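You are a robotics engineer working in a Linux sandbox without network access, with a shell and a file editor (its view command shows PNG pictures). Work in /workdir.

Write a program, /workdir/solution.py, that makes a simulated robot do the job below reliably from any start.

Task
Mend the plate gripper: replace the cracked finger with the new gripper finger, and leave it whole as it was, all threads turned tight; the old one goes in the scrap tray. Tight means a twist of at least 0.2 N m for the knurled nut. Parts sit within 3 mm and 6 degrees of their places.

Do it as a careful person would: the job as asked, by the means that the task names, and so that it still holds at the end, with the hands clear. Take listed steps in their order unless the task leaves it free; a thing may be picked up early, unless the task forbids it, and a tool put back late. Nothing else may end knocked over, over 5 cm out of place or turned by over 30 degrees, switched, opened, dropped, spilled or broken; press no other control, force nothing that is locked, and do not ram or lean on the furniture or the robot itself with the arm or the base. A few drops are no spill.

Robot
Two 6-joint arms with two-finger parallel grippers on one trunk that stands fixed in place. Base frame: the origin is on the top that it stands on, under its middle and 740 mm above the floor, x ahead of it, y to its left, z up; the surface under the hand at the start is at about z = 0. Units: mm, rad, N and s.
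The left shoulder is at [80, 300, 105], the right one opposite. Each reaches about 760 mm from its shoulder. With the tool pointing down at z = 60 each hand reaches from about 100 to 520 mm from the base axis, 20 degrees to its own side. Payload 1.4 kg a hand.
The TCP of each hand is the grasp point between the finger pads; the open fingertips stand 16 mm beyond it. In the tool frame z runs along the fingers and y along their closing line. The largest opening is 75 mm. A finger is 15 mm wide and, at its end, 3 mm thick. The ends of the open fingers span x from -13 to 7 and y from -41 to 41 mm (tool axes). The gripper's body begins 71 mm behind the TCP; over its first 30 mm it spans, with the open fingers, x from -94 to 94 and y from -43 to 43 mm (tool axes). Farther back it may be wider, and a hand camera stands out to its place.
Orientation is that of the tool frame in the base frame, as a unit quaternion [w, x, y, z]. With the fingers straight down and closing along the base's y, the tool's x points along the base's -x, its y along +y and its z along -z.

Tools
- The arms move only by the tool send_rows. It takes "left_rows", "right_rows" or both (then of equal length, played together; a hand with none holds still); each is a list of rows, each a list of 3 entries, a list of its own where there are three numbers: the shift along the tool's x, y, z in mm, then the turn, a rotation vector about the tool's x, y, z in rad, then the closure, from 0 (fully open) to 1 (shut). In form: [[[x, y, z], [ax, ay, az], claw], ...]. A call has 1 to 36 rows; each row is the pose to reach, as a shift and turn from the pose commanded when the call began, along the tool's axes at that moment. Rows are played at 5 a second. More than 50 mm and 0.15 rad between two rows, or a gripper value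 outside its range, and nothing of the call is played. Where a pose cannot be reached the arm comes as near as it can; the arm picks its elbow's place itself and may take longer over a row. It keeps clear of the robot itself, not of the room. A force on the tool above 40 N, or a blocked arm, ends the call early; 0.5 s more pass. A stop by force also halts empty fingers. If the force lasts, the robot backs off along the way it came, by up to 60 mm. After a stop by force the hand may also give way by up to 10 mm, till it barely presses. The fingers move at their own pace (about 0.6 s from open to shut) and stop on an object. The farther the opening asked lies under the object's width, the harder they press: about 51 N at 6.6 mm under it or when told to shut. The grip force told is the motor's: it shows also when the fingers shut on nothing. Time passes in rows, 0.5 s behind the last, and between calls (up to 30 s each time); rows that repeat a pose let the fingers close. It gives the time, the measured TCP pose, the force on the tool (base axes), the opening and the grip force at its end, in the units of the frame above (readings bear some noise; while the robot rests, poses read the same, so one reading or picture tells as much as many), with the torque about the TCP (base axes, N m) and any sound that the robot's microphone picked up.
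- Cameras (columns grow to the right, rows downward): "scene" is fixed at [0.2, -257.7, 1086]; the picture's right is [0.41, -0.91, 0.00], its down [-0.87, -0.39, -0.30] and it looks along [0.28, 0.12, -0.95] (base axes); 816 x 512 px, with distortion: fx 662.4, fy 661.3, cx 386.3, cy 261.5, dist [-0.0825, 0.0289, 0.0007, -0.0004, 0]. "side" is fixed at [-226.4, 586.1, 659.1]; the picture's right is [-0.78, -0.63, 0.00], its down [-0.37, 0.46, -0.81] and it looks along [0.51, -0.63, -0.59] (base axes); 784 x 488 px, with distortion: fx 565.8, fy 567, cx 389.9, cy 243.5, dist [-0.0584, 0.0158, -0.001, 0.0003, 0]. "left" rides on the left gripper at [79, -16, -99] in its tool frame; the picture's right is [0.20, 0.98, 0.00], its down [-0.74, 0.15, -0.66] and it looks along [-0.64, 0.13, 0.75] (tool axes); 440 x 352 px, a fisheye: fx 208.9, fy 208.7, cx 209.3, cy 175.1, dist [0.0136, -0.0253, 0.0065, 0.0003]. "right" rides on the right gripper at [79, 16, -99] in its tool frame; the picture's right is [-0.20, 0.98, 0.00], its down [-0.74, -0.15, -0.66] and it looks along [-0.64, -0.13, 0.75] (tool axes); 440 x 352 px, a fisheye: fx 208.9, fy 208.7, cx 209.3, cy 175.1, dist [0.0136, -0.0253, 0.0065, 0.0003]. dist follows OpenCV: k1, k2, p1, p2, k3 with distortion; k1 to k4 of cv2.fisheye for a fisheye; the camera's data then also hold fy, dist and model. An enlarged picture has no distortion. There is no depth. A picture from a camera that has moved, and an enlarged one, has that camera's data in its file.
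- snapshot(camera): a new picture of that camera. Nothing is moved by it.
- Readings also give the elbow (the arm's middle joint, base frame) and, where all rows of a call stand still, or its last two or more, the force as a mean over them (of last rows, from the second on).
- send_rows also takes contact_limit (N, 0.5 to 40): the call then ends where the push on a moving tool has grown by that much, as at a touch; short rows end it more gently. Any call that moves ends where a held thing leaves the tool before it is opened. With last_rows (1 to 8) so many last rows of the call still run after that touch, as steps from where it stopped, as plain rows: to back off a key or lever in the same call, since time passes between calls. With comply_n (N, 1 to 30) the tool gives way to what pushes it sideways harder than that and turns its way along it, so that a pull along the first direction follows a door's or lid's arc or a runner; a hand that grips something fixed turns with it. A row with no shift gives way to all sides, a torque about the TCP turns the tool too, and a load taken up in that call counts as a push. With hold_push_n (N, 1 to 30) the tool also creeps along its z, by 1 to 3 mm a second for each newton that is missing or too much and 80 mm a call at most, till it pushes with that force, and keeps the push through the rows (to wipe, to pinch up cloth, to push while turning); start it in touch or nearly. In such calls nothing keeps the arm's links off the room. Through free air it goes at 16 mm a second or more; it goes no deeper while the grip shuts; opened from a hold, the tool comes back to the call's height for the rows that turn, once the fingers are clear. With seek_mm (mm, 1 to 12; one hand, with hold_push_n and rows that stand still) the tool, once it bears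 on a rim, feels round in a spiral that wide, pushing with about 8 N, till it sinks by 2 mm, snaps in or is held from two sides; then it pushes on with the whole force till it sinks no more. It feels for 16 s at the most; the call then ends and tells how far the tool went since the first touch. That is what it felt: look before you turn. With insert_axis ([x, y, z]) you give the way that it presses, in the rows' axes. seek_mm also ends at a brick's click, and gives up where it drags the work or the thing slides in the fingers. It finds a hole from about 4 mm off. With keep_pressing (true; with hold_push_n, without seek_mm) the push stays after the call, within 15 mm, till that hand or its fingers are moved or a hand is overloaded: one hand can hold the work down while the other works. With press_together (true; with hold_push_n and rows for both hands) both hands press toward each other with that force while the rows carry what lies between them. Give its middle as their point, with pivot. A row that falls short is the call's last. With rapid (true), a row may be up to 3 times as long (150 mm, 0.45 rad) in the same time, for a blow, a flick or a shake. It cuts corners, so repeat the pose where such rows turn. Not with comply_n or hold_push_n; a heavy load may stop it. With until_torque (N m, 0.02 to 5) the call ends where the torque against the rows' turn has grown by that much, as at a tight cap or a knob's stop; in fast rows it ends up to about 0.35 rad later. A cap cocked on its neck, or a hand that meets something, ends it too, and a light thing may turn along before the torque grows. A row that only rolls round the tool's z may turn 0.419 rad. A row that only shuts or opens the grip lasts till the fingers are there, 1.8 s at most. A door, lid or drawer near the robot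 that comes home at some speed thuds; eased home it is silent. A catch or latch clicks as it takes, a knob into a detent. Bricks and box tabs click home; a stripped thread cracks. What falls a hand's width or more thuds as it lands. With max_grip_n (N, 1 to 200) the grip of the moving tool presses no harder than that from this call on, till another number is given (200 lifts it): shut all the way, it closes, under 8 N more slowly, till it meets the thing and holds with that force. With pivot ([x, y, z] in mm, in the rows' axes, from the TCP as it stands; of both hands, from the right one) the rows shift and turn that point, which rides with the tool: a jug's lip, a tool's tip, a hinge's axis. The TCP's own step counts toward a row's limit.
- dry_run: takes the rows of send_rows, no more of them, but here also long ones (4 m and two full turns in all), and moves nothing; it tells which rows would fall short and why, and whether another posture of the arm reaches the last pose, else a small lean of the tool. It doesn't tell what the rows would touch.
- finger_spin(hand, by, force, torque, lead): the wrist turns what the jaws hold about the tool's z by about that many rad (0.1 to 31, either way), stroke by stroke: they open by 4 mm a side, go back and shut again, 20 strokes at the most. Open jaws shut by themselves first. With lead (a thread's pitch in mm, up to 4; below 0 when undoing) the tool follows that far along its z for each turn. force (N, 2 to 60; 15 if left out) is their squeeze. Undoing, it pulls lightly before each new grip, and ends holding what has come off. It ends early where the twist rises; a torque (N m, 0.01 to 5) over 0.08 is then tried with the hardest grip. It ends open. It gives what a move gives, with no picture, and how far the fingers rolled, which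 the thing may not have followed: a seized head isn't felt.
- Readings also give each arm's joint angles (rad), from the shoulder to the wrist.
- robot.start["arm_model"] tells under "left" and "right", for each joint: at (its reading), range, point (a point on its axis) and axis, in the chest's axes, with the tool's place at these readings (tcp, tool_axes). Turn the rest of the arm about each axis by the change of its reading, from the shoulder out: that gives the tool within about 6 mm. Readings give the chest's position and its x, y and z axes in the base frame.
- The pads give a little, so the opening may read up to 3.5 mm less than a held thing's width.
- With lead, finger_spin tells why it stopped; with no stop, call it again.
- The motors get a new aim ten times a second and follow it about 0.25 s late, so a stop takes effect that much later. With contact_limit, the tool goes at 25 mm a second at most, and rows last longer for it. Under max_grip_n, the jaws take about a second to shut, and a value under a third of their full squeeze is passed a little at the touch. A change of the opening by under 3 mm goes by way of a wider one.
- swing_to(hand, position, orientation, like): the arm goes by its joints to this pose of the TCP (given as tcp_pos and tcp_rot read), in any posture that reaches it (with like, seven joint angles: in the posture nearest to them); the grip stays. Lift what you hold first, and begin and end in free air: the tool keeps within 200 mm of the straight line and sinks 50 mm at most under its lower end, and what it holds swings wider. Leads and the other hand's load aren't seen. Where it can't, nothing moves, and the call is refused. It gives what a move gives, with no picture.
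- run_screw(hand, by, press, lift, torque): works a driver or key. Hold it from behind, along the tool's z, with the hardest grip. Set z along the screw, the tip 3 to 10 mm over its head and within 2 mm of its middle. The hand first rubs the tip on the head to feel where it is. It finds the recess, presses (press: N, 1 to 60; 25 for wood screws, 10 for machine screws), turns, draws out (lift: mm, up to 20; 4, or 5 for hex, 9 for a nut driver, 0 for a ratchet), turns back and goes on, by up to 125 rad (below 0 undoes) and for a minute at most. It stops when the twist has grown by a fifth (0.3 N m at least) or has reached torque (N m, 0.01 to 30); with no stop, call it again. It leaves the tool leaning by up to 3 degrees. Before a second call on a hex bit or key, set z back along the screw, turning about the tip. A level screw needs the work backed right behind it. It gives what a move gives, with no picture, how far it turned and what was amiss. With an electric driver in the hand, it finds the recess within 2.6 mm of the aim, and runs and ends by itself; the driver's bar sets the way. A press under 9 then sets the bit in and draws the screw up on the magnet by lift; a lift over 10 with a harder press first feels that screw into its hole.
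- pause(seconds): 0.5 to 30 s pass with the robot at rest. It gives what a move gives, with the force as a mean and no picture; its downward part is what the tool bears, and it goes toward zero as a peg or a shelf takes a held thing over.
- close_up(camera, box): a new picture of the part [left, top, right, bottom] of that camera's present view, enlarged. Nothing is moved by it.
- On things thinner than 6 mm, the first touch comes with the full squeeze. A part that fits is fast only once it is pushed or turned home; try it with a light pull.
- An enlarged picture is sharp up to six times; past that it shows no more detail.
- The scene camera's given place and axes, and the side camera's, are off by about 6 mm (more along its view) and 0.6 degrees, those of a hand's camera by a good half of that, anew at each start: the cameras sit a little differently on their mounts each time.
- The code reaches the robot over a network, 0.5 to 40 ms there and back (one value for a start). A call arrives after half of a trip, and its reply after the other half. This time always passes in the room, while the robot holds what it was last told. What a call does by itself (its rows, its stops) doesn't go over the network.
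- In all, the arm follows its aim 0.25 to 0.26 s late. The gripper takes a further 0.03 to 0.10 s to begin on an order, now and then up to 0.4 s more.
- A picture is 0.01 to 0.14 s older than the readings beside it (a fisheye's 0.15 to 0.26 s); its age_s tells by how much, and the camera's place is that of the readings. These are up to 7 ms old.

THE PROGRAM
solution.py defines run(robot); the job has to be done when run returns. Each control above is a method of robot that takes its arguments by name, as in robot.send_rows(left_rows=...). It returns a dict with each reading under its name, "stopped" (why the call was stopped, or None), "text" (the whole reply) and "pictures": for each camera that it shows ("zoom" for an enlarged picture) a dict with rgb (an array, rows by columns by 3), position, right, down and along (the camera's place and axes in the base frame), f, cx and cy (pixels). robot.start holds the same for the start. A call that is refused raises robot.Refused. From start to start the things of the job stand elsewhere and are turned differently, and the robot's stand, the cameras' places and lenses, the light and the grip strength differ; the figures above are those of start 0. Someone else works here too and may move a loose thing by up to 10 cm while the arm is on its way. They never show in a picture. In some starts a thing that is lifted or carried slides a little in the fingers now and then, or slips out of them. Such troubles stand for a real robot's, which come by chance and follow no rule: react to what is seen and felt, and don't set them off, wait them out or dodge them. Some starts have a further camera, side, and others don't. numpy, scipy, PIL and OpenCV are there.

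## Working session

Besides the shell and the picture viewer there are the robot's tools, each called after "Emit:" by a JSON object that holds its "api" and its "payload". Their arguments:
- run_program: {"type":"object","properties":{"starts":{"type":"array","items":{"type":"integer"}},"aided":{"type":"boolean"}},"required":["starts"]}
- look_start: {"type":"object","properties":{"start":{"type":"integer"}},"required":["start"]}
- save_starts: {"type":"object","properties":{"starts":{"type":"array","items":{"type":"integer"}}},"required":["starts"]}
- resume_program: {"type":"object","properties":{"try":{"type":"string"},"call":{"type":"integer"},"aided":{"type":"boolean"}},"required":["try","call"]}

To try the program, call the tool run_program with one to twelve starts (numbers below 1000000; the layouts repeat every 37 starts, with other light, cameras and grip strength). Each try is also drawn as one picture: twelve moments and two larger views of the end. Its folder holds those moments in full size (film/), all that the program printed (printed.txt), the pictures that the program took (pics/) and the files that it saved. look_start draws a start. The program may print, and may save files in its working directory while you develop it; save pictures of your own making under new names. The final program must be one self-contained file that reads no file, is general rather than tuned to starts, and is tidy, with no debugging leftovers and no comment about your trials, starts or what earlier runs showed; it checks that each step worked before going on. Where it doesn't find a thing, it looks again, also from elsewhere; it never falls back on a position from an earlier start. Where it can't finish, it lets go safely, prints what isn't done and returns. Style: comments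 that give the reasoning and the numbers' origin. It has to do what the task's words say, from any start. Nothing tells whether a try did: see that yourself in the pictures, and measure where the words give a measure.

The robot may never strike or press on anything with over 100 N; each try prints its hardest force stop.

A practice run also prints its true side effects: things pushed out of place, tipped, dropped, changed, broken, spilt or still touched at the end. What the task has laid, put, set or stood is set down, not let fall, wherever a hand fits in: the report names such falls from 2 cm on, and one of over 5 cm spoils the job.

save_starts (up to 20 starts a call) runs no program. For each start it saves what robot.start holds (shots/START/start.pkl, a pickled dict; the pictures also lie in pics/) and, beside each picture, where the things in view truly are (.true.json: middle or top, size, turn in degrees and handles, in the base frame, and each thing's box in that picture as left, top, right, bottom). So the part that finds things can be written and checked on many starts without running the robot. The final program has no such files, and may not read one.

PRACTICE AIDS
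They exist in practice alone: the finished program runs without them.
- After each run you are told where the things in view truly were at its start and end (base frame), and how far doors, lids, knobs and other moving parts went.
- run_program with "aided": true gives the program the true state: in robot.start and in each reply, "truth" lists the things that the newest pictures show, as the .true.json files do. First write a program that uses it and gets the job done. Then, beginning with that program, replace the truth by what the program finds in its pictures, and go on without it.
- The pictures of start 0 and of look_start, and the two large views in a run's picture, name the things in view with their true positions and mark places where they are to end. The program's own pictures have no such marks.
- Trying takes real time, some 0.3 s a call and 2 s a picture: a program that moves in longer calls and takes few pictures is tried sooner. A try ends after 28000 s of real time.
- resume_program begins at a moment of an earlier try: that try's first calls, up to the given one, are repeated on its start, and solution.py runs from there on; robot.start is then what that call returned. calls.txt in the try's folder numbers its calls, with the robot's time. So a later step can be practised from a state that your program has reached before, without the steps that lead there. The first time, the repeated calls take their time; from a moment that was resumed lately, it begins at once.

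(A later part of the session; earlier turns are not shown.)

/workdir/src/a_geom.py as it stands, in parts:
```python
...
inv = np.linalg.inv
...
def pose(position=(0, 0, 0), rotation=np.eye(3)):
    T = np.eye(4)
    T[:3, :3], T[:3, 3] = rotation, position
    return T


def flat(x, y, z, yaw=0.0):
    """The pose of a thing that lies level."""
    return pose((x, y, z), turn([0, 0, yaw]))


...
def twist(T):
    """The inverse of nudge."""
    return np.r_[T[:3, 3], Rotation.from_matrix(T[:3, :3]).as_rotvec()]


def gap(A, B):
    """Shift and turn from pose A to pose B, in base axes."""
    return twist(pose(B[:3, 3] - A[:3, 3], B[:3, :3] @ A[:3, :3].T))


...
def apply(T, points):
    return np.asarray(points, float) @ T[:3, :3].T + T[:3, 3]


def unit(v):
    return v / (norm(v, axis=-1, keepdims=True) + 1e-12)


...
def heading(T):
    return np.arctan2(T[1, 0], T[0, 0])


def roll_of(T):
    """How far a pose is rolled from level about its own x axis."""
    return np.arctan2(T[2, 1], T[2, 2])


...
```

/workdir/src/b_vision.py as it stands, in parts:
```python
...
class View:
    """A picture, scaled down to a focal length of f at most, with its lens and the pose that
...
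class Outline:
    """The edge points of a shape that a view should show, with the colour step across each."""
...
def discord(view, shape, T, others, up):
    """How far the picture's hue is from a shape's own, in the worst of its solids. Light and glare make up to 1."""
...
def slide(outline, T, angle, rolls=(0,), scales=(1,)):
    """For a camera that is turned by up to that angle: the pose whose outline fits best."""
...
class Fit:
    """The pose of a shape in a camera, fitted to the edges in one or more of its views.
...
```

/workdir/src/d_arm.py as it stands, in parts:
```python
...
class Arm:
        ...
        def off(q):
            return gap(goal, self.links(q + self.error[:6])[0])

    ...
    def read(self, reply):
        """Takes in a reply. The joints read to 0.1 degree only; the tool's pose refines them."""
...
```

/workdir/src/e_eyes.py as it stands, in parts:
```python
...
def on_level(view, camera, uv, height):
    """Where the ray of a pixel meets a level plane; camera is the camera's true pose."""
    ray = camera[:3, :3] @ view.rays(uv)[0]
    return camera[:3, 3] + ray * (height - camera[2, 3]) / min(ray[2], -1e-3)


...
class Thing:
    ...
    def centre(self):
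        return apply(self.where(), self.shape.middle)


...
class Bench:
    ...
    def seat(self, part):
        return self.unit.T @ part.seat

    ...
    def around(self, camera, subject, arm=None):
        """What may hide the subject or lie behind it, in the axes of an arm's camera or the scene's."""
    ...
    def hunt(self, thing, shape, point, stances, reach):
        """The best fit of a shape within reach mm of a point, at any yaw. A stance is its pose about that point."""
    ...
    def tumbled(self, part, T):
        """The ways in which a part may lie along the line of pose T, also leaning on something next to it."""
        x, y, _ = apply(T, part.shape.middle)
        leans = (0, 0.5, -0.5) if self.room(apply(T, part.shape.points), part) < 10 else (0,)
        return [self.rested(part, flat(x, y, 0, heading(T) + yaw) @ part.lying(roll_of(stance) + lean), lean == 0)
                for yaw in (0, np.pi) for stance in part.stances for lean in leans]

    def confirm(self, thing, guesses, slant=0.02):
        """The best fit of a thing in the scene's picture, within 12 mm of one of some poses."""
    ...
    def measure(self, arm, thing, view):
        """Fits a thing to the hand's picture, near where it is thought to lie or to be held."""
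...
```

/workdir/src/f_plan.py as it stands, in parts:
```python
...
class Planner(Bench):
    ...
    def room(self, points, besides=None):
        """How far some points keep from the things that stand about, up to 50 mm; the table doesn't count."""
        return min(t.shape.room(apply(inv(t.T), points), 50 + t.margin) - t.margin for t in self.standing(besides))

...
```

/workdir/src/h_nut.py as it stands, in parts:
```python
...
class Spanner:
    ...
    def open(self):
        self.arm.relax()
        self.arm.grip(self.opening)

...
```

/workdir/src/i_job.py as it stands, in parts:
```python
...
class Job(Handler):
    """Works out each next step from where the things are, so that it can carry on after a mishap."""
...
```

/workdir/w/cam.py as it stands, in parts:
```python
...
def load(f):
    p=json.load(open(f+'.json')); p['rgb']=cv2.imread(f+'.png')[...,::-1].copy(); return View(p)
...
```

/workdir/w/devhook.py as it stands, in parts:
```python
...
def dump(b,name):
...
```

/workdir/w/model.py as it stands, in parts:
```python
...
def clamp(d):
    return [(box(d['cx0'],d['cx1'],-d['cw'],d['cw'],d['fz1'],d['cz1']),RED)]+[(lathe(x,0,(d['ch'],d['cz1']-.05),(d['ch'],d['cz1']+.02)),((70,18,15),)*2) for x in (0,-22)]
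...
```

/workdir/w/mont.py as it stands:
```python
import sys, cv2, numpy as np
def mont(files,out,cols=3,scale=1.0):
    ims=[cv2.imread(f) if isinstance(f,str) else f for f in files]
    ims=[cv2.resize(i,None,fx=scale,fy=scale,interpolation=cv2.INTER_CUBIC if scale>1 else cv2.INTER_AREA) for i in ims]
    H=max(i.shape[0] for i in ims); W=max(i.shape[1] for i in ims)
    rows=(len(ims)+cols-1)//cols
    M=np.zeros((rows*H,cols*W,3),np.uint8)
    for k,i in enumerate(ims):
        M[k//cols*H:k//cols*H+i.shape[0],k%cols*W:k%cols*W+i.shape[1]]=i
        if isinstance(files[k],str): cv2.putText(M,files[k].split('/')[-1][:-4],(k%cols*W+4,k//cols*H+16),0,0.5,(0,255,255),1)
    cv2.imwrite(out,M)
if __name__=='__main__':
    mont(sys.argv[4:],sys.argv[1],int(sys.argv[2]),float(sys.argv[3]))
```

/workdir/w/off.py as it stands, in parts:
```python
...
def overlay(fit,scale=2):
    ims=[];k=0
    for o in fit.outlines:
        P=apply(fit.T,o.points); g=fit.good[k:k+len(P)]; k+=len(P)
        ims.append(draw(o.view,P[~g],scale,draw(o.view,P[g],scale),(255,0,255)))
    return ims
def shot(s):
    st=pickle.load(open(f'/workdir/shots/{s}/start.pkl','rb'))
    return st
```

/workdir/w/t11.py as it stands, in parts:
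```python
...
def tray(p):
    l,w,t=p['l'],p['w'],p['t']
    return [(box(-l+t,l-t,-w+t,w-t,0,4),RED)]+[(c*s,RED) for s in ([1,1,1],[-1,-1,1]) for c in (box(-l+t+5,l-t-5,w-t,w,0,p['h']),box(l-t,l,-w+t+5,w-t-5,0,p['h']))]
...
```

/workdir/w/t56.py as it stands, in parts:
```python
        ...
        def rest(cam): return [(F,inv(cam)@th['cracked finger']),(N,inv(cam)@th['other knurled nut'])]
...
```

```bash
cd /workdir && cat src/b_vision.py
```

```text
# ---------------------------------------------------------------- edge fitting

class View:
    """A picture, scaled down to a focal length of f at most, with its lens and the pose that
    the robot gives for its camera."""

    def __init__(self, picture, f=np.inf):
        self.f = min(f, picture["f"])
        scale = self.f / picture["f"]
        self.rgb = cv2.resize(picture["rgb"], None, fx=scale, fy=scale, interpolation=cv2.INTER_AREA)
        cx, cy = (np.array([picture["cx"], picture["cy"]]) + 0.5) * scale - 0.5
        self.K = np.array([[self.f, 0, cx], [0, picture.get("fy", picture["f"]) * scale, cy], [0, 0, 1]])
        self.model = picture.get("model")
        self.dist = np.array(picture.get("dist", np.zeros(5)), float)
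        axes = np.array([picture["right"], picture["down"], picture["along"]]).T
        self.pose = pose(picture["position"], Rotation.from_matrix(axes).as_matrix())
        self.slopes = {}

    def pixels(self, P):
        """Where points given in camera axes appear."""
        if self.model == "fisheye":
            r = np.hypot(P[..., 0], P[..., 1]) + 1e-9
            angle = np.arctan2(r, P[..., 2])
            bent = angle * np.polyval(np.r_[self.dist[::-1], 1], angle ** 2)
            x, y = P[..., 0] * bent / r, P[..., 1] * bent / r
        else:
            depth = np.maximum(P[..., 2], 1e-3)
            x, y = P[..., 0] / depth, P[..., 1] / depth
            k1, k2, p1, p2, k3 = self.dist
            r2 = x * x + y * y
            gain = np.polyval([k3, k2, k1, 1], r2)
            x, y = (x * gain + 2 * p1 * x * y + p2 * (r2 + 2 * x * x),
                    y * gain + 2 * p2 * x * y + p1 * (r2 + 2 * y * y))
        return np.stack([x, y], -1) * np.diag(self.K)[:2] + self.K[:2, 2]

    def rays(self, uv):
        undo = cv2.fisheye.undistortPoints if self.model == "fisheye" else cv2.undistortPoints
        xy = undo(np.asarray(uv, float).reshape(-1, 1, 2), self.K, self.dist).reshape(-1, 2)
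        return unit(np.c_[xy, np.ones(len(xy))])

    def shows(self, uv, margin=3):
        h, w = self.rgb.shape[:2]
        off = np.abs(uv - [(w - 1) / 2, (h - 1) / 2])
        ok = (off < [w / 2 - margin, h / 2 - margin]).all(-1)
        if self.model == "fisheye":  # its picture is a disc as wide as the frame
            ok &= norm(off, axis=-1) < w / 2 - 4 - margin
        return ok

    def slope(self, blur):
        """Colour gradients relative to the local brightness, so that shade matters little.
        A step of s in log colour gives a peak of about s."""
        if blur not in self.slopes:
            rgb = self.rgb.astype(np.float32)
            level = cv2.GaussianBlur(rgb, (0, 0), 2.5 * blur) + DARK_LEVEL
            soft = cv2.GaussianBlur(rgb, (0, 0), blur)
            self.slopes[blur] = [cv2.Sobel(soft, cv2.CV_32F, *way) * (2.5 * blur / 8) / level
                                 for way in ((1, 0), (0, 1))]
        return self.slopes[blur]


class Shape:
    """A rigid thing made of convex solids (corner points, colours), with points along its edges.
    A glossy one mirrors what is around it, so its edges may show as steps of any colour."""

    def __init__(self, solids, spacing=3.0, glossy=False):
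        self.glossy = glossy
        self.planes, self.balls, points, ways = [], [], [], []
        self.colours = np.array([colours for _, colours in solids], float)
        self.corners = np.vstack([corners for corners, _ in solids])
        for corners, _ in solids:
            hull = ConvexHull(corners)
            faces = hull.equations
            self.planes.append(faces[np.unique(faces.round(4) + 0.0, axis=0, return_index=True)[1]])
            self.balls.append(((corners.max(0) + corners.min(0)) / 2, norm(np.ptp(corners, axis=0)) / 2))
            for face, neighbours in enumerate(hull.neighbors):
                for k, other in enumerate(neighbours):
                    a, b = corners[np.delete(hull.simplices[face], k)]
                    if other > face and faces[face, :3] @ faces[other, :3] < 0.9999 and norm(b - a) > 0.3:
                        n = max(1, round(norm(b - a) / spacing))
                        points += [a + (b - a) * (i + 0.5) / n for i in range(n)]
                        ways += [unit(b - a)] * n
        self.points, self.ways = np.array(points), np.array(ways)
        self.middle = (self.corners.max(0) + self.corners.min(0)) / 2
        # Points well inside each solid that is more than a spot.
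        self.cores = [(corners + corners.mean(0)) / 2 for corners, _ in solids if np.ptp(corners, axis=0).min() > 1]

    def room(self, points, far):
        """How near the nearest of some points comes, up to far; a little too near at corners."""
        for planes, (centre, radius) in zip(self.planes, self.balls):
            near = points[((points - centre) ** 2).sum(1) < max(radius + far, 0) ** 2]
            if len(near):
                far = min(far, (near @ planes[:, :3].T + planes[:, 3]).max(1).min())
        return far


def cast(things, rays, up):
    """Depth and colour that rays from the camera meet among (shape, pose in camera) pairs."""
    depth = np.full(len(rays), np.inf)
    colour = np.tile(np.array(TABLE, float), (len(rays), 1))
    for shape, T in things:
        origin, ways, top = inv(T)[:3, 3], rays @ T[:3, :3], up @ T[:3, :3]
        for planes, (centre, radius), colours in zip(shape.planes, shape.balls, shape.colours):
            along = ways @ (centre - origin)
            near = np.flatnonzero(((centre - origin) @ (centre - origin) - along ** 2 < radius ** 2)
                                  & (along - radius < depth))
            if not len(near):
                continue
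            facing = ways[near] @ planes[:, :3].T
            facing[np.abs(facing) < 1e-9] = 1e-9
            reach = -(planes[:, :3] @ origin + planes[:, 3]) / facing
            entries = np.where(facing < 0, reach, -np.inf)
            entry, leave = entries.max(1), np.where(facing > 0, reach, np.inf).min(1)
            hit = (0 < entry) & (entry < np.minimum(leave, depth[near]))
            depth[near[hit]] = entry[hit]
            sideways = planes[entries[hit].argmax(1), :3] @ top < 0.6
            colour[near[hit]] = colours[sideways.astype(int)]
    return depth, colour


class Outline:
    """The edge points of a shape that a view should show, with the colour step across each."""

    def __init__(self, view, shape, T, others, up):
        self.view, self.glossy = view, shape.glossy
        P = apply(T, shape.points)
        seen = np.flatnonzero(view.shows(view.pixels(P)) & (P[:, 2] > 10))
        P, ways = P[seen], shape.ways[seen] @ T[:3, :3].T
        distance, rays = norm(P, axis=1), unit(P)
        across = np.cross(rays, ways)
        end_on = norm(across, axis=1) < 0.25
        across = unit(across)

        def sides(which, angle):
            offset = angle * across[which]
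            depth, colour = cast([(shape, T)] + others,
                                 unit(np.vstack([rays[which] - offset, rays[which] + offset])), up)
            return depth.reshape(2, -1), np.log(colour + DARK_LEVEL).reshape(2, -1, 3)

        depth, colour = sides(slice(None), 0.05 / distance[:, None])
        step = colour[1] - colour[0]
        keep = np.flatnonzero((np.abs(depth.min(0) - distance) < 1) & (norm(step, axis=1) > 0.25) & ~end_on)
        # A face under 1.5 px wide blurs into the next one and would shift the edge.
        keep = keep[np.abs(sides(keep, 1.5 / view.f)[1] - colour[:, keep]).sum((0, 2)) < 0.4]
        self.points = shape.points[seen[keep]]
        self.step, self.size = unit(step[keep]), norm(step[keep], axis=1)
        uv = view.pixels(P[keep])
        normals = unit(view.pixels(P[keep] + 0.1 * ways[keep]) - uv)[:, ::-1] * [-1, 1]
        side = ((view.pixels(P[keep] + 0.1 * across[keep]) - uv) * normals).sum(1)
        self.normals = normals * np.sign(side)[:, None]

    def strength(self, uv, blur, which=slice(None)):
        """How well the picture shows each point's step at its row of pixels uv."""
        uv, normals = uv.astype(np.float32), self.normals[which]
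        gx, gy = [cv2.remap(g, uv[..., 0], uv[..., 1], cv2.INTER_LINEAR) for g in self.view.slope(blur)]
        nx, ny = normals[:, :1, None], normals[:, 1:, None]
        across, along = gx * nx + gy * ny, gy * nx - gx * ny
        if self.glossy:
            return norm(across, axis=-1) - norm(along, axis=-1)
        step = self.step[which, None]
        return (across * step).sum(-1) - 0.5 * np.abs((along * step).sum(-1))

    def some(self, most):
        return np.linspace(0, len(self.points) - 1, min(len(self.points), most)).astype(int)

    def score(self, uv, blur, which):
        """The mean strength for each column of uv, capped so that no single edge decides."""
        return np.clip(self.strength(uv, blur, which), -0.15, 0.4).mean(0)

    def match(self, T, reach, blur):
        """Looks for each step within reach pixels across its edge; keeps places and weights."""
        uv = self.view.pixels(apply(T, self.points))
        offsets = np.arange(-reach - 1, reach + 1.01, 0.5)
        s = self.strength(uv[:, None] + offsets[None, :, None] * self.normals[:, None], blur)
        mid = s[:, 1:-1]
        peak = (mid >= s[:, :-2]) & (mid > s[:, 2:]) & (mid > 0.06)
        worth = peak * np.minimum(mid / self.size[:, None], 0.6) * np.exp(-0.5 * (offsets[1:-1] / reach) ** 2)
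        best, row = worth.argmax(1) + 1, np.arange(len(s))
        a, b, c = s[row, best - 1], s[row, best], s[row, best + 1]
        offset = offsets[best] + 0.5 * np.clip(0.5 * (a - c) / np.minimum(a - 2 * b + c, -1e-6), -1, 1)
        self.found = uv + offset[:, None] * self.normals
        self.weight = (worth.max(1) > 0) * np.clip(b / 0.25, 0, 1)

    def misfit(self, T):
        return ((self.view.pixels(apply(T, self.points)) - self.found) * self.normals).sum(1)


def tone(rgb, dull=1.0):
    """Log colour, with that share of its brightness taken out."""
    logs = np.log(np.asarray(rgb, np.float32) + DARK_LEVEL)
    return logs - dull * logs.mean(-1, keepdims=True)


def discord(view, shape, T, others, up):
    """How far the picture's hue is from a shape's own, in the worst of its solids. Light and glare make up to 1."""
    worst = 0.0
    for core in shape.cores:
        P = apply(T, core)
        uv, (depth, colour) = view.pixels(P), cast([(shape, T)], unit(P), up)
        seen = view.shows(uv) & (depth < cast(others, unit(P), up)[0])
        if seen.sum() > 3:
            columns, rows = uv[seen].round().astype(int).T
            shown, own = view.rgb[rows, columns].astype(float), colour[seen]
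            own = tone(own * np.minimum(2 * shown.sum(1) / own.sum(1), 1)[:, None])  # deep shade dulls any hue
            off = norm(tone(shown) - own, axis=1)
            worst = max(worst, np.median(off / (0.3 + 0.2 * norm(own, axis=1))))
    return worst


def lattice(reach, step):
    steps = np.arange(-(reach // step), reach // step + 1) * step
    return np.stack(np.meshgrid(steps, steps), -1).reshape(-1, 2)


def slide(outline, T, angle, rolls=(0,), scales=(1,)):
    """For a camera that is turned by up to that angle: the pose whose outline fits best."""
    view = outline.view
    blur = 2.0 if angle * view.f < 45 else 3.0
    which, shifts = outline.some(300), lattice(angle * view.f, blur)
    centre = apply(T, outline.points).mean(0)
    best = -np.inf
    for roll in rolls:
        for scale in scales:
            trial = pose(centre * scale, turn(unit(centre) * roll)) @ pose(-centre) @ T
            score = outline.score(view.pixels(apply(trial, outline.points[which]))[:, None] + shifts, blur, which)
            if score.max() > best:
                best, chosen, shift = score.max(), trial, shifts[score.argmax()]
    a, b = view.rays([view.pixels(centre), view.pixels(centre) + shift])
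    return pose(rotation=turn(np.cross(a, b))) @ chosen


def sweep(outline, T, level, reach, blur=3.0):
    """For a thing that lies up to reach mm aside on a level (two axes): the best score and pose."""
    which = outline.some(120)
    shifts = lattice(reach, blur * norm(T[:3, 3]) / outline.view.f) @ level
    score = outline.score(outline.view.pixels(apply(T, outline.points[which])[:, None] + shifts), blur, which)
    return score.max(), pose(shifts[score.argmax()]) @ T


class Fit:
    """The pose of a shape in a camera, fitted to the edges in one or more of its views.

    T is the first guess and prior the pose that is expected, within spread (three shifts and
    three turns, in the axes of frame). others are the things around it and up is the vertical.
    All are in camera axes. share tells how much of the outline was found, info how firmly the
    edges fix the pose, and worth ranks fits: a wrong pose may show more edges, but it misses more of them.
    A glossy shape's edges say nothing of its colours; hued tells whether they are right.
    """

    def __init__(self, views, shape, T, prior, spread, frame, others, up):
        self.share, self.count, self.info = 0.0, 0, np.zeros((6, 6))
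        scaled = adjoint(inv(frame) @ prior) / np.array(spread)[:, None]
        firmness = scaled.T @ scaled
        for reach in (8, 8, 5, 3, 2):
            self.outlines = [o for o in (Outline(v, shape, T, others, up) for v in views) if len(o.points) > 5]
            if not self.outlines:
                break
            for outline in self.outlines:
                outline.match(T, reach, max(0.8, reach / 4))
            scale = max(0.35, reach / 4)
            found = np.concatenate([o.weight for o in self.outlines])
            for _ in range(4):
                r = self.misfit(T)
                J = np.stack([(self.misfit(T @ nudge(1e-4 * e)) - r) / 1e-4 for e in np.eye(6)], 1)
                # Far matches count little, and neighbours on one edge share about two thirds of their error.
                weight = 0.3 * found / (1 + (r / scale) ** 2) ** 2 / scale ** 2
                self.info = J.T @ (J * weight[:, None])
                pull = J.T @ (weight * r) + firmness @ twist(inv(prior) @ T)
                T = T @ nudge(-np.linalg.solve(self.info + firmness, pull))
            self.good = (found > 0) & (np.abs(self.misfit(T)) < 1)
            self.share, self.count = self.good.mean(), self.good.sum()
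        self.T, self.worth = T, self.count * self.share ** 3
        self.hued = not shape.glossy or discord(views[0], shape, T, others, up) < 1

    def misfit(self, T):
        return np.concatenate([o.misfit(T) for o in self.outlines])


def best_fit(view, shape, guesses, frame, reach, spread, others, up, prior=None, most=4):
    """Tries each guess up to reach mm aside along the x and y of frame, and fits the best few."""
    outlines = [(Outline(view, shape, T, others, up), T) for T in guesses]
    trials = [sweep(outline, T, frame[:3, :2].T, reach) for outline, T in outlines if len(outline.points) > 15]
    starts = [T for _, T in sorted(trials, key=lambda trial: -trial[0])[:most]] + [prior] * (prior is not None)
    fits = [Fit([view], shape, T, T if prior is None else prior, spread, frame, others, up) for T in starts]
    return max(fits, key=lambda fit: (fit.hued, fit.worth), default=None)
```

```bash
cd /workdir && cat src/c_models.py | head -120; cat runs/048_start1010/pics/234_zoom.json; echo; cat runs/048_start1010/pics/253_right.json; echo; ls w
```

```text
# ---------------------------------------------------------------- the things
# Sizes were measured by fitting these solids to pictures taken from all round; they hold to
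# about 0.2 mm. Colours (top, side) are rough: only the way in which they change at an edge counts.

TABLE = (120, 142, 165)
STEEL = ((205, 198, 182), (140, 134, 120))
PLATE = ((140, 135, 120), (105, 100, 90))
RED = ((205, 62, 52), (140, 35, 28))
BLACK = ((30, 29, 27), (26, 25, 23))
KNOB = ((62, 60, 56), (38, 36, 34))
CASTING = ((68, 65, 60), (48, 46, 42))
RAIL = ((170, 165, 155), (80, 76, 70))
WHITE = ((248, 243, 230), (150, 146, 135))
YELLOW = ((225, 165, 30), (200, 145, 25))
BLUE = ((60, 115, 195), (35, 80, 160))
BROWN = ((165, 100, 68), (115, 65, 42))
PAPER = (235, 225, 200)
GRIPPER = ((42, 41, 40), (42, 41, 40))
DARK_LEVEL = 40  # added before ratios are taken, so that grain in dark parts doesn't count

SPAN = 116.0  # between the two studs
PIN = -22.0   # the locating pin, from its stud
HEAD, TIP = -10.0, -135.0  # of a finger, likewise
FINGER_SEAT, CLAMP_SEAT, NUT_SEAT = 36.6, 47.2, 57.0  # heights of the parts' undersides
FINGER_THICK, CLAMP_THICK, NUT_HEIGHT = 10.7, 9.8, 17.4
STUD_TOP, PIN_TOP = 70.0, 56.0
TRAY_FLOOR, REST_TOP = 4.0, 17.0
NUT_GRIP = 18.5


def prism(outline, z0, z1):
    return np.array([[x, y, z] for z in (z0, z1) for x, y in outline], float)


def box(x0, x1, y0, y1, z0, z1):
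    return prism([(x0, y0), (x1, y0), (x1, y1), (x0, y1)], z0, z1)


def lathe(x, y, *rings, sides=16):
    """A round solid about (x, y), from (radius, height) pairs."""
    return np.array([[x + r * np.cos(a), y + r * np.sin(a), z] for r, z in rings
                     for a in np.arange(sides) * 2 * np.pi / sides])


def hole(x, radius, z, colour):
    """A hole is drawn as a dark spot."""
    return lathe(x, 0, (radius, z - 0.02), (radius, z + 0.02)), (colour, colour)


def rounded(x0, x1, y0, y1, z0, z1, r):
    """A box whose upright and upper edges are rounded."""
    centres = [(x1 - r, y1 - r), (x0 + r, y1 - r), (x0 + r, y0 + r), (x1 - r, y0 + r)]
    rings = [(r, z0)] + [(r * np.cos(e), z1 - r + r * np.sin(e)) for e in np.arange(4) * np.pi / 6]
    return np.array([[x + out * np.cos(a), y + out * np.sin(a), z] for out, z in rings
                     for k, (x, y) in enumerate(centres) for a in (2 * k + np.arange(3)) * np.pi / 4])


# Each loose part has its origin in its underside, on the stud's axis, and x away from the finger's tip.

def finger_solids(body, pad):
    return [(prism([(11.4, -12.2), (11.4, 12.2), (-30, 12.2), (-40.2, 7.05), (-32.7, -11.95)], 0, FINGER_THICK), body),
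            (prism([(-32.7, -11.95), (-40.2, 7.05), (-135, 7.05), (-135, -1.95), (-120, -8.9)], 0, FINGER_THICK), body),
            (box(-132, -98.1, 7.05, 10.9, 1.8, 9.4), pad)] + [
        hole(x, 3.6, z, (45, 38, 34)) for x in (0, PIN) for z in (0, FINGER_THICK)]


def clamp_solids():
    holes = [hole(x, 3.5, CLAMP_THICK, (70, 18, 15)) for x in (0, PIN)]
    return [(box(-32.9, 10.9, -12.9, 12.9, 0, CLAMP_THICK), RED)] + holes


def nut_solids():
    return [(lathe(0, 0, (12.9, 4.3), (12.9, 16.6), (12.2, NUT_HEIGHT), sides=24), KNOB),
            (lathe(0, 0, (8, 0), (8, 4.3)), KNOB), hole(0, 3.2, NUT_HEIGHT, (18, 17, 16))]


def lifted(solids, height):
    return [(corners + [0, 0, height], colours) for corners, colours in solids]


def unit_solids():
    """The plate gripper without its nuts and what comes off. Its origin is on the table, under the stud of the
    side to be mended; x points to the motor and y to the other stud."""
    def across(x0, x1, y, z0, z1):
        return box(x0, x1, y, SPAN - y, z0, z1)

    both = [(box(-33.7, 13.3, -13.65, 13.65, 27.5, FINGER_SEAT), BLACK),
            (lathe(-93.1, -21.95, (4, 6.8), (4, 7)), WHITE)]
    sound = lifted(finger_solids(WHITE, BLUE), FINGER_SEAT) + lifted(clamp_solids(), CLAMP_SEAT)
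    pins = [(lathe(x, 0, (3, FINGER_SEAT), (3, top - 1.3), (1.8, top), sides=12), STEEL)
            for x, top in ((0, STUD_TOP), (PIN, PIN_TOP))]
    return both + pins + [(corners * [1, -1, 1] + [0, SPAN, 0], colours) for corners, colours in both + sound] + [
        (across(-123, 153.6, -31.8, 0, 6.8), PLATE), (across(-116.2, -103.95, -27.1, 6.8, 35.2), WHITE),
        (across(-23.2, 30.6, -20.95, 6.8, 19.1), CASTING), (across(-20.2, -13.1, -18.3, 19.1, 26), RAIL),
        (across(-0.05, 6.95, -18.3, 19.1, 26), RAIL), (rounded(30.8, 112.8, 14, SPAN - 14, 8.8, 62, 5.1), YELLOW),
        (across(141.2, 150.3, 8.8, 6.8, 74.9), (PLATE[0], (80, 76, 68)))]


def rest_solids():
    return [(box(-75, 75, -30, 30, 0, 5), STEEL)] + [(box(x, x + 10, -30, 30, 5, REST_TOP), STEEL) for x in (-50, 45)]


def tray_solids():
    """Its walls lean outward by 3 mm, and its corners are cut."""
    def ring(inset, z):
        corner = np.array([[95, 49], [89, 55]]) - inset * np.array([[1, 0.4], [0.4, 1]])
        return prism(np.vstack([corner, corner[::-1] * [-1, 1], -corner, corner[::-1] * [1, -1]]), z, z)[:8]

    rings = np.array([ring(0, 30), ring(3, 30), ring(3, 0), ring(6, 0)])
    walls = [(rings[:, [k - 1, k]].reshape(-1, 3), RED) for k in range(8)]
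    return [(prism(rings[3, :, :2], 0, TRAY_FLOOR), RED)] + walls


def leaflet_solids():
    """An A3 board that leans back on a stand; x points away from the reader."""
    board = [[x, y, z] for x, z in ((-94, 2), (-91, 0), (50, 267), (53, 265)) for y in (-210, 210)]
    stand = [[x, y, z] for x, z in ((-88, 0), (96, 0), (30, 215)) for y in (-150, 150)]
    return [(np.array(board, float), (PAPER, PAPER)), (np.array(stand, float), (TABLE, TABLE))]

{"position": [51.5, -1.5, 1015.0], "right": [0.2499, -0.9683, 0.0], "down": [-0.9606, -0.2479, -0.1259], "along": [0.1219, 0.0315, -0.992], "f": 3549.8, "cx": 386.1, "cy": 545.4, "age_s": 0.06}
{"position": [152.4, -162.8, 134.2], "right": [-0.308, 0.9506, -0.038], "down": [0.7439, 0.2655, 0.6133], "along": [0.5931, 0.1606, -0.7889], "f": 208.9, "cx": 209.3, "cy": 175.1, "fy": 208.7, "dist": [0.0136, -0.0253, 0.0065, 0.0003], "model": "fisheye", "age_s": 0.207}
Ta.npy
Ts.npy
ba.pkl
ba.py
build.sh
calls.py
cam.py
cl.pkl
clean_048.py
devbase.py
devhook.py
disc.pkl
dr.py
ed.py
kin.py
m.png
m0.png
m1.png
m2.png
mock.py
model.py
mont.py
o.png
o1.txt
o2.txt
off.py
plot.py
rp.py
sm.py
src_bak1
src_bak2
src_bak3
src_bak4
src_bak5
src_bak6
src_bak7
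sum.py
t1.py
t10.py
t11.py
t12.py
t13.py
t14.py
t15.py
t16.py
t17.py
t18.py
t19.py
t2.py
t20.py
t21.py
t22.py
t23.py
t24.py
t25.py
t26.py
t27.py
t3.py
t31.py
t4.py
t40.py
t41.py
t42.py
t43.py
t44.py
t45.py
t46.py
t47.py
t48.py
t49.py
t5.py
t50.py
t51.py
t52.py
t53.py
t54.py
t55.py
t56.py
t57.py
t58.py
t59.py
t6.py
t7.py
t8.py
t9.py
trace.py
track.py
trk.py
views.pkl
x1.py
x2.py
x3.py
x30.py
x31.py
x32.py
x33.py
x34.py
x35.py
x4.py
x5.py
x6.py
x7.py
x8.py
x9.py
xlib.py
y1.py
y2.py
y3.py
y4.py
```

```bash
cd /workdir && cat w/mock.py; cat w/off.py; cd runs/048_start1010/pics && python3 ../../../w/mont.py /tmp/m1.png 4 0.5 233_zoom.png 234_zoom.png 235_zoom.png 236_zoom.png 237_zoom.png 239_zoom.png 240_zoom.png 241_zoom.png 242_zoom.png 248_zoom.png 252_zoom.png 265_zoom.png
```

```text
# kinematic mock: planning only
exec(open('/workdir/w/off.py').read())
import time
def truths(s):
    d={}
    for c in ('scene','side','left','right'):
        try: L=json.load(open(f'/workdir/shots/{s}/pics/000_{c}.true.json'))['things']
        except FileNotFoundError: continue
        for x in L:
            if 'centre' not in x: continue
            T=flat(*x['centre'][:2],0,np.radians(x['yaw']+90)); n=x['name']
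            if n=='gripper finger':
                if x['centre'][2]>30: continue
                n='new finger'; T=T@flat(61.5,0,17)
            if n=='cracked finger': n='plate gripper'; T=T@flat(61,0,0)
            d[n]=T
    return d
LOG=[]
def follow(self,path,hold=1,**o):
    self.q=np.array(path[-1]); self.way=np.zeros(6)
def grip(self,o): self.opening=max(o,18 if o==0 else 0); self.claw=1-o/75
Arm.send=lambda *a,**k:None; Arm.follow=follow; Arm.grip=grip; Arm.relax=lambda s:None; Arm.settle=lambda *a:None
Bench.look=lambda s,a,t=None:True; Bench.calibrate_eye=lambda s,a:True; Bench.picture=lambda s,c:None
Planner.review=lambda s:None
SP=[None]; _i=Spanner.__init__
def _init(s,h,n): _i(s,h,n); SP[0]=s; LOG.append('%s:%s%.1f'%(n.name[:3],s.arm.side[0],s.high-s.low))
Spanner.__init__=_init
def _t(s,t,m): s.swing(s.low); s.nut.unscrewed=0; s.nut.T=s.seat; return t+.01
Spanner.tighten=_t
def undo(s):
    s.approach(s.high,s.low); s.nut.unscrewed=6.2; s.arm.opening=25.8; s.swing(s.high,9); g=downward((0,0,NUT_GRIP),s.low); s.nut.T=s.arm.tool()@inv(g); s.handler.take(s.arm,s.nut,g)
Spanner.undo=undo
_p=Planner.plan
def plan(s,part,*a):
    r=_p(s,part,*a); g=r[1]; LOG.append('%s>%s%s%s%s'%(part.name[:3],r[0].side[0],'' if r[3] else '(relay)','' if tilt(g)<.05 else 'p%.1f'%tilt(g),'s' if 'fin' in part.name and g[2,3]>12 else '')); return r
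Planner.plan=plan
def make(s,shift=None):
    class R: start=shot(s)
    j=Job(R()); d=truths(s)
    def setter(*ts):
        def f():
            for t in ts: t.T=d.get(t.name)
            return True
        return f
    j.find_unit=setter(j.unit); j.find_leaflet=setter(j.leaflet); j.find_tray=setter(j.tray); j.find_spare=setter(j.rest,j.new)
    return j,d
if __name__=='__main__':
  for s in map(int,sys.argv[1:]):
    LOG.clear(); j,d=make(s); t=time.time(); e='ok'
    try: j.work(); j.stand_down()
    except Trouble as x: e='TROUBLE '+str(x)
    except Exception as x: e='EXC '+repr(x)
    print(s,e,'%.0fs'%(time.time()-t),[round(a.bearing(a.tool()[:3,3]),1).item() for a in j.arms],' '.join(LOG),'' if len(d)>=7 else sorted(d),flush=True)
import glob,pickle,sys,json
sys.path.insert(0,'/workdir/w')
for f in sorted(glob.glob('/workdir/src/[a-z]_*.py')): exec(open(f).read())
np.set_printoptions(linewidth=200,suppress=True,precision=2)
from mont import mont
def log(run): return pickle.load(open(f'/workdir/runs/{run}/log.pkl','rb'))
def view_of(L,i): return View(list(L[i][2]['pictures'].values())[0])
def draw(view,pts,scale=2,im=None,col=(0,255,0),r=12):
    if im is None: im=cv2.resize(view.rgb[...,::-1],None,fx=scale,fy=scale,interpolation=cv2.INTER_CUBIC)
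    for p in view.pixels(pts):
        if abs(p).max()<5000: cv2.circle(im,tuple(np.round(((p+.5)*scale-.5)*16).astype(int)),r,col,-1,cv2.LINE_AA,4)
    return im
def overlay(fit,scale=2):
    ims=[];k=0
    for o in fit.outlines:
        P=apply(fit.T,o.points); g=fit.good[k:k+len(P)]; k+=len(P)
        ims.append(draw(o.view,P[~g],scale,draw(o.view,P[g],scale),(255,0,255)))
    return ims
def shot(s):
    st=pickle.load(open(f'/workdir/shots/{s}/start.pkl','rb'))
    return st
```

View /tmp/m1.png

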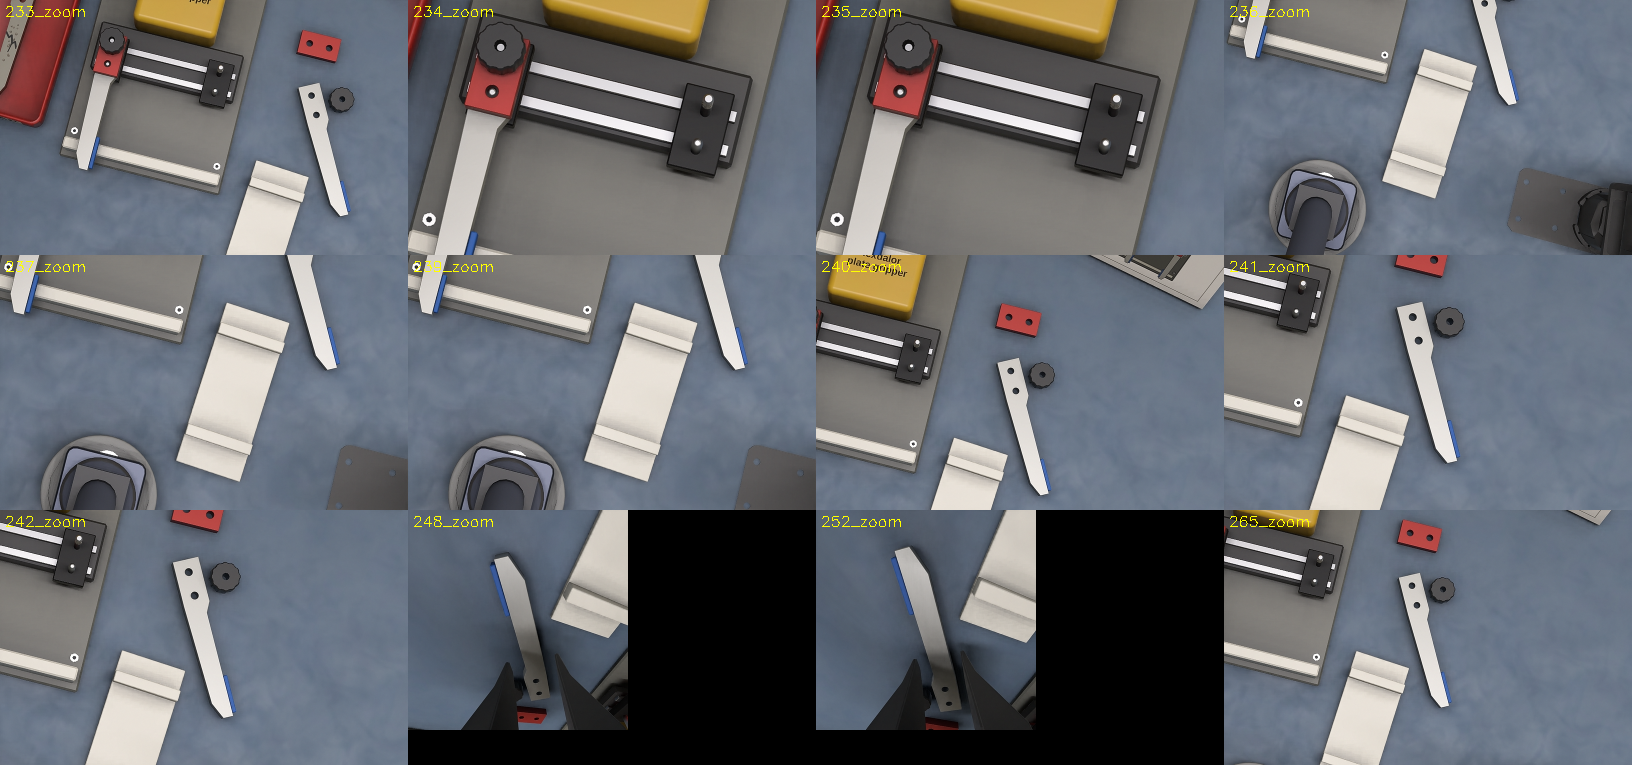

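```bash
cd /workdir && ls shots | tr '\n' ' '; cat > w/t60.py <<'EOF'
exec(open('/workdir/w/off.py').read())
D='/workdir/runs/048_start1010/pics/'
def pic(n):
    p=json.load(open(D+n+'.json')); p['rgb']=cv2.imread(D+n+'.png')[...,::-1].copy(); return p
st=shot(11); st['pictures']={c:pic('000_'+c) for c in ('scene','left','right')}
class R: start=st
j=Job(R())
j.unit.T=flat(268,-8,0,0); j.rest.T=flat(116,-95,0,np.radians(-4)); j.tray.T=flat(264,218,0,np.radians(-2))
j.other_nut.T=j.seat(j.other_nut)
j.arms_=j.arms; j.arms=[]
v=View(pic('232_scene')); back=inv(j.overhead); prior=back@j.unit.T
o=Outline(v,j.unit.shape,prior,[],j.overhead[2,:3]); f=Fit([v],j.unit.shape,slide(o,prior,0.03),prior,[20,20,8,.01,.01,.02],prior,[],j.overhead[2,:3])
print(f.share,f.count); j.overhead=j.unit.T@inv(f.T)
cur=[None]
j.enlarged=lambda points,arm=None,grain=0.67: View(pic(cur[0]),points[:,2].mean()/grain)
cur[0]='240_zoom'; vz=View(pic(cur[0]))
for part,uv,h in ((j.nut,(452,240),17),(j.clamp,(405,130),10),(j.new,(418,340),10)):
    p=on_level(vz,j.overhead,uv,h); p[2]=0
    fit=j.hunt(part,part.shape,p,part.stances,10+np.ptp(part.shape.corners[:,0])/4); part.T=j.overhead@fit.T
    print(part.name,fit.share,fit.count,fit.hued,part.centre(),np.degrees(roll_of(part.T)),np.degrees(heading(part.T)))
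print('room',j.room(apply(j.new.T,j.new.shape.points),j.new))
T0=j.new.T
for n in ('241_zoom','242_zoom','265_zoom','266_zoom','267_zoom','283_zoom','284_zoom','285_zoom'):
    cur[0]=n
    for slant in (0.15,0.04):
        f=j.confirm(j.new,j.tumbled(j.new,T0),slant)
        if f: T=j.overhead@f.T; print(n,slant,'%.2f'%f.share,f.count,apply(T,j.new.shape.middle),np.degrees([roll_of(T),heading(T),np.arcsin(T[2,0])]))
        else: print(n,slant,None)
pickle.dump((j.overhead,j.nut.T,j.clamp.T,T0),open('/tmp/t60.pkl','wb'))
for n in ('249_right','253_right','273_right','291_right'):
    v=View(pic(n)); print(n,v.pose[:3,3],twist(inv(T0)@v.pose@inv(j.arms_[0].eye)))
EOF
python3 w/t60.py
```

```text
0 1 10 11 12 13 14 15 16 17 18 19 2 20 21 22 23 24 25 26 27 28 29 3 30 31 32 33 34 35 36 4 5 6 8 9 0.7366296670030272 730
knurled nut 0.8617021276595744 81 True [ 277.56 -144.81    8.75] 0.0022737943421032715 100.78700032584248
clamp 1.0 148 True [ 331.17 -108.35    5.25] 0.25090959492416703 -90.10754968035849
new finger 0.9959514170040485 246 True [ 219.88 -140.37    4.54] -179.78198087558644 27.050317729602806
room 5.152184593079497
241_zoom 0.15 0.98 244 [ 218.78 -139.59    8.52] [-175.45   26.93   -0.76]
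241_zoom 0.04 0.99 244 [ 219.68 -140.27    4.66] [-177.86   27.03   -0.17]
242_zoom 0.15 0.98 244 [ 219.52 -140.12    5.23] [-177.02   26.88   -0.9 ]
242_zoom 0.04 0.98 242 [ 219.68 -140.27    4.67] [-177.9    27.03   -0.17]
265_zoom 0.15 0.98 245 [ 219.62 -140.01    5.23] [-176.99   26.99   -0.41]
265_zoom 0.04 0.99 245 [ 219.76 -140.14    4.77] [-177.92   27.05   -0.08]
266_zoom 0.15 0.98 244 [ 218.81 -139.58    8.52] [-175.51   26.87   -1.08]
266_zoom 0.04 0.99 245 [ 219.69 -140.25    4.67] [-177.89   27.02   -0.19]
267_zoom 0.15 0.99 246 [ 219.56 -140.11    5.28] [-177.1    26.95   -0.59]
267_zoom 0.04 0.99 245 [ 219.69 -140.23    4.8 ] [-177.86   27.04   -0.1 ]
283_zoom 0.15 0.98 245 [ 218.81 -139.53    8.71] [-175.46   27.12    0.14]
283_zoom 0.04 0.99 245 [ 219.74 -140.19    4.81] [-177.93   27.05   -0.07]
284_zoom 0.15 0.98 245 [ 218.79 -139.57    8.55] [-175.45   26.98   -0.53]
284_zoom 0.04 0.99 244 [ 219.7  -140.24    4.7 ] [-177.91   27.04   -0.15]
285_zoom 0.15 0.99 246 [ 219.55 -140.07    5.26] [-176.95   26.95   -0.59]
285_zoom 0.04 1.00 246 [ 219.7  -140.22    4.76] [-177.87   27.04   -0.11]
249_right [ 136.9 -182.4  140.6] [-67.     5.58 -37.35   0.11  -0.06   3.07]
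253_right [ 152.4 -162.8  134.2] [-57.81   5.33 -20.94  -0.1    0.05   3.1 ]
273_right [ 107.3 -188.1  135.7] [-81.48   0.24 -48.87   0.36   0.05   3.01]
291_right [ 115.3 -181.5  146.4] [-64.3   -4.36 -69.69   0.5    0.04   2.98]
```

```bash
cd /workdir && cat > w/t61.py <<'EOF'
exec(open('/workdir/w/off.py').read())
D='/workdir/runs/048_start1010/pics/'
def pic(n):
    p=json.load(open(D+n+'.json')); p['rgb']=cv2.imread(D+n+'.png')[...,::-1].copy(); return p
st=shot(11); st['pictures']={c:pic('000_'+c) for c in ('scene','left','right')}
class R: start=st
j=Job(R())
j.unit.T=flat(268,-8,0,0); j.rest.T=flat(116,-95,0,np.radians(-4)); j.tray.T=flat(264,218,0,np.radians(-2))
j.other_nut.T=j.seat(j.other_nut)
j.overhead,j.nut.T,j.clamp.T,T0=pickle.load(open('/tmp/t60.pkl','rb')); j.new.T=T0
arm=j.arms[0]; arm.opening=36
ims=[]
for z,n in (('248_zoom','249_right'),('252_zoom','253_right'),('272_zoom','273_right'),('290_zoom','291_right')):
    v=View(pic(n)); camera=v.pose; prior=inv(camera)@j.unit.T
    others,up=j.around(camera,j.unit,arm),prior[:3,2]
    o=Outline(v,j.unit.shape,prior,others,up)
    f=Fit([v],j.unit.shape,slide(o,prior,0.16,(-.08,0,.08),(.93,1,1.07)),prior,[20]*3+[.1]*3,prior,others,up)
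    cam=j.unit.T@inv(f.T)
    print(n,len(o.points),'unit %.2f'%f.share,f.count,gap(camera,cam))
    arm.camera=lambda:cam
    P=apply(inv(cam)@T0,j.new.shape.corners); vz=View(pic(z),P[:,2].mean()/0.5)
    fits=[]; b0=best_fit
    def best_fit(*a,**k):
        r=b0(*a,**k); fits.append(r); return r
    j.new.T=T0; ok=j.measure(arm,j.new,vz); best_fit=b0
    print('  ',ok,[(round(f.share,2),f.count,f.hued,round(discord(vz,j.new.shape,f.T,j.around(cam,j.new,arm),cam[2,:3]),2)) for f in fits],gap(T0,j.new.T))
    ims.append(overlay(fits[0],2)[0])
mont(ims,'/tmp/m1.png',4,1)
EOF
python3 w/t61.py
```

```text
249_right 731 unit 0.67 523 [-7.44  8.05 -2.69  0.04 -0.03 -0.05]
   True [(np.float64(0.98), np.int64(245), np.True_, np.float32(0.3))] [ 0.94  1.65  1.51  0.   -0.01  0.01]
253_right 649 unit 0.65 427 [-7.33  7.81 -5.42  0.04 -0.04 -0.05]
   True [(np.float64(0.85), np.int64(212), np.True_, np.float32(0.35))] [ 0.8   1.54  1.2   0.01 -0.01  0.01]
273_right 813 unit 0.78 695 [-8.86 11.09 -1.04  0.05 -0.02 -0.05]
   True [(np.float64(0.92), np.int64(234), np.True_, np.float32(0.3))] [ 0.72  2.36  1.95 -0.   -0.01  0.  ]
291_right 897 unit 0.75 702 [-8.76 10.91  0.74  0.05 -0.02 -0.04]
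   True [(np.float64(0.95), np.int64(241), np.True_, np.float32(0.36))] [ 0.63  2.05  2.14 -0.   -0.01  0.  ]
```

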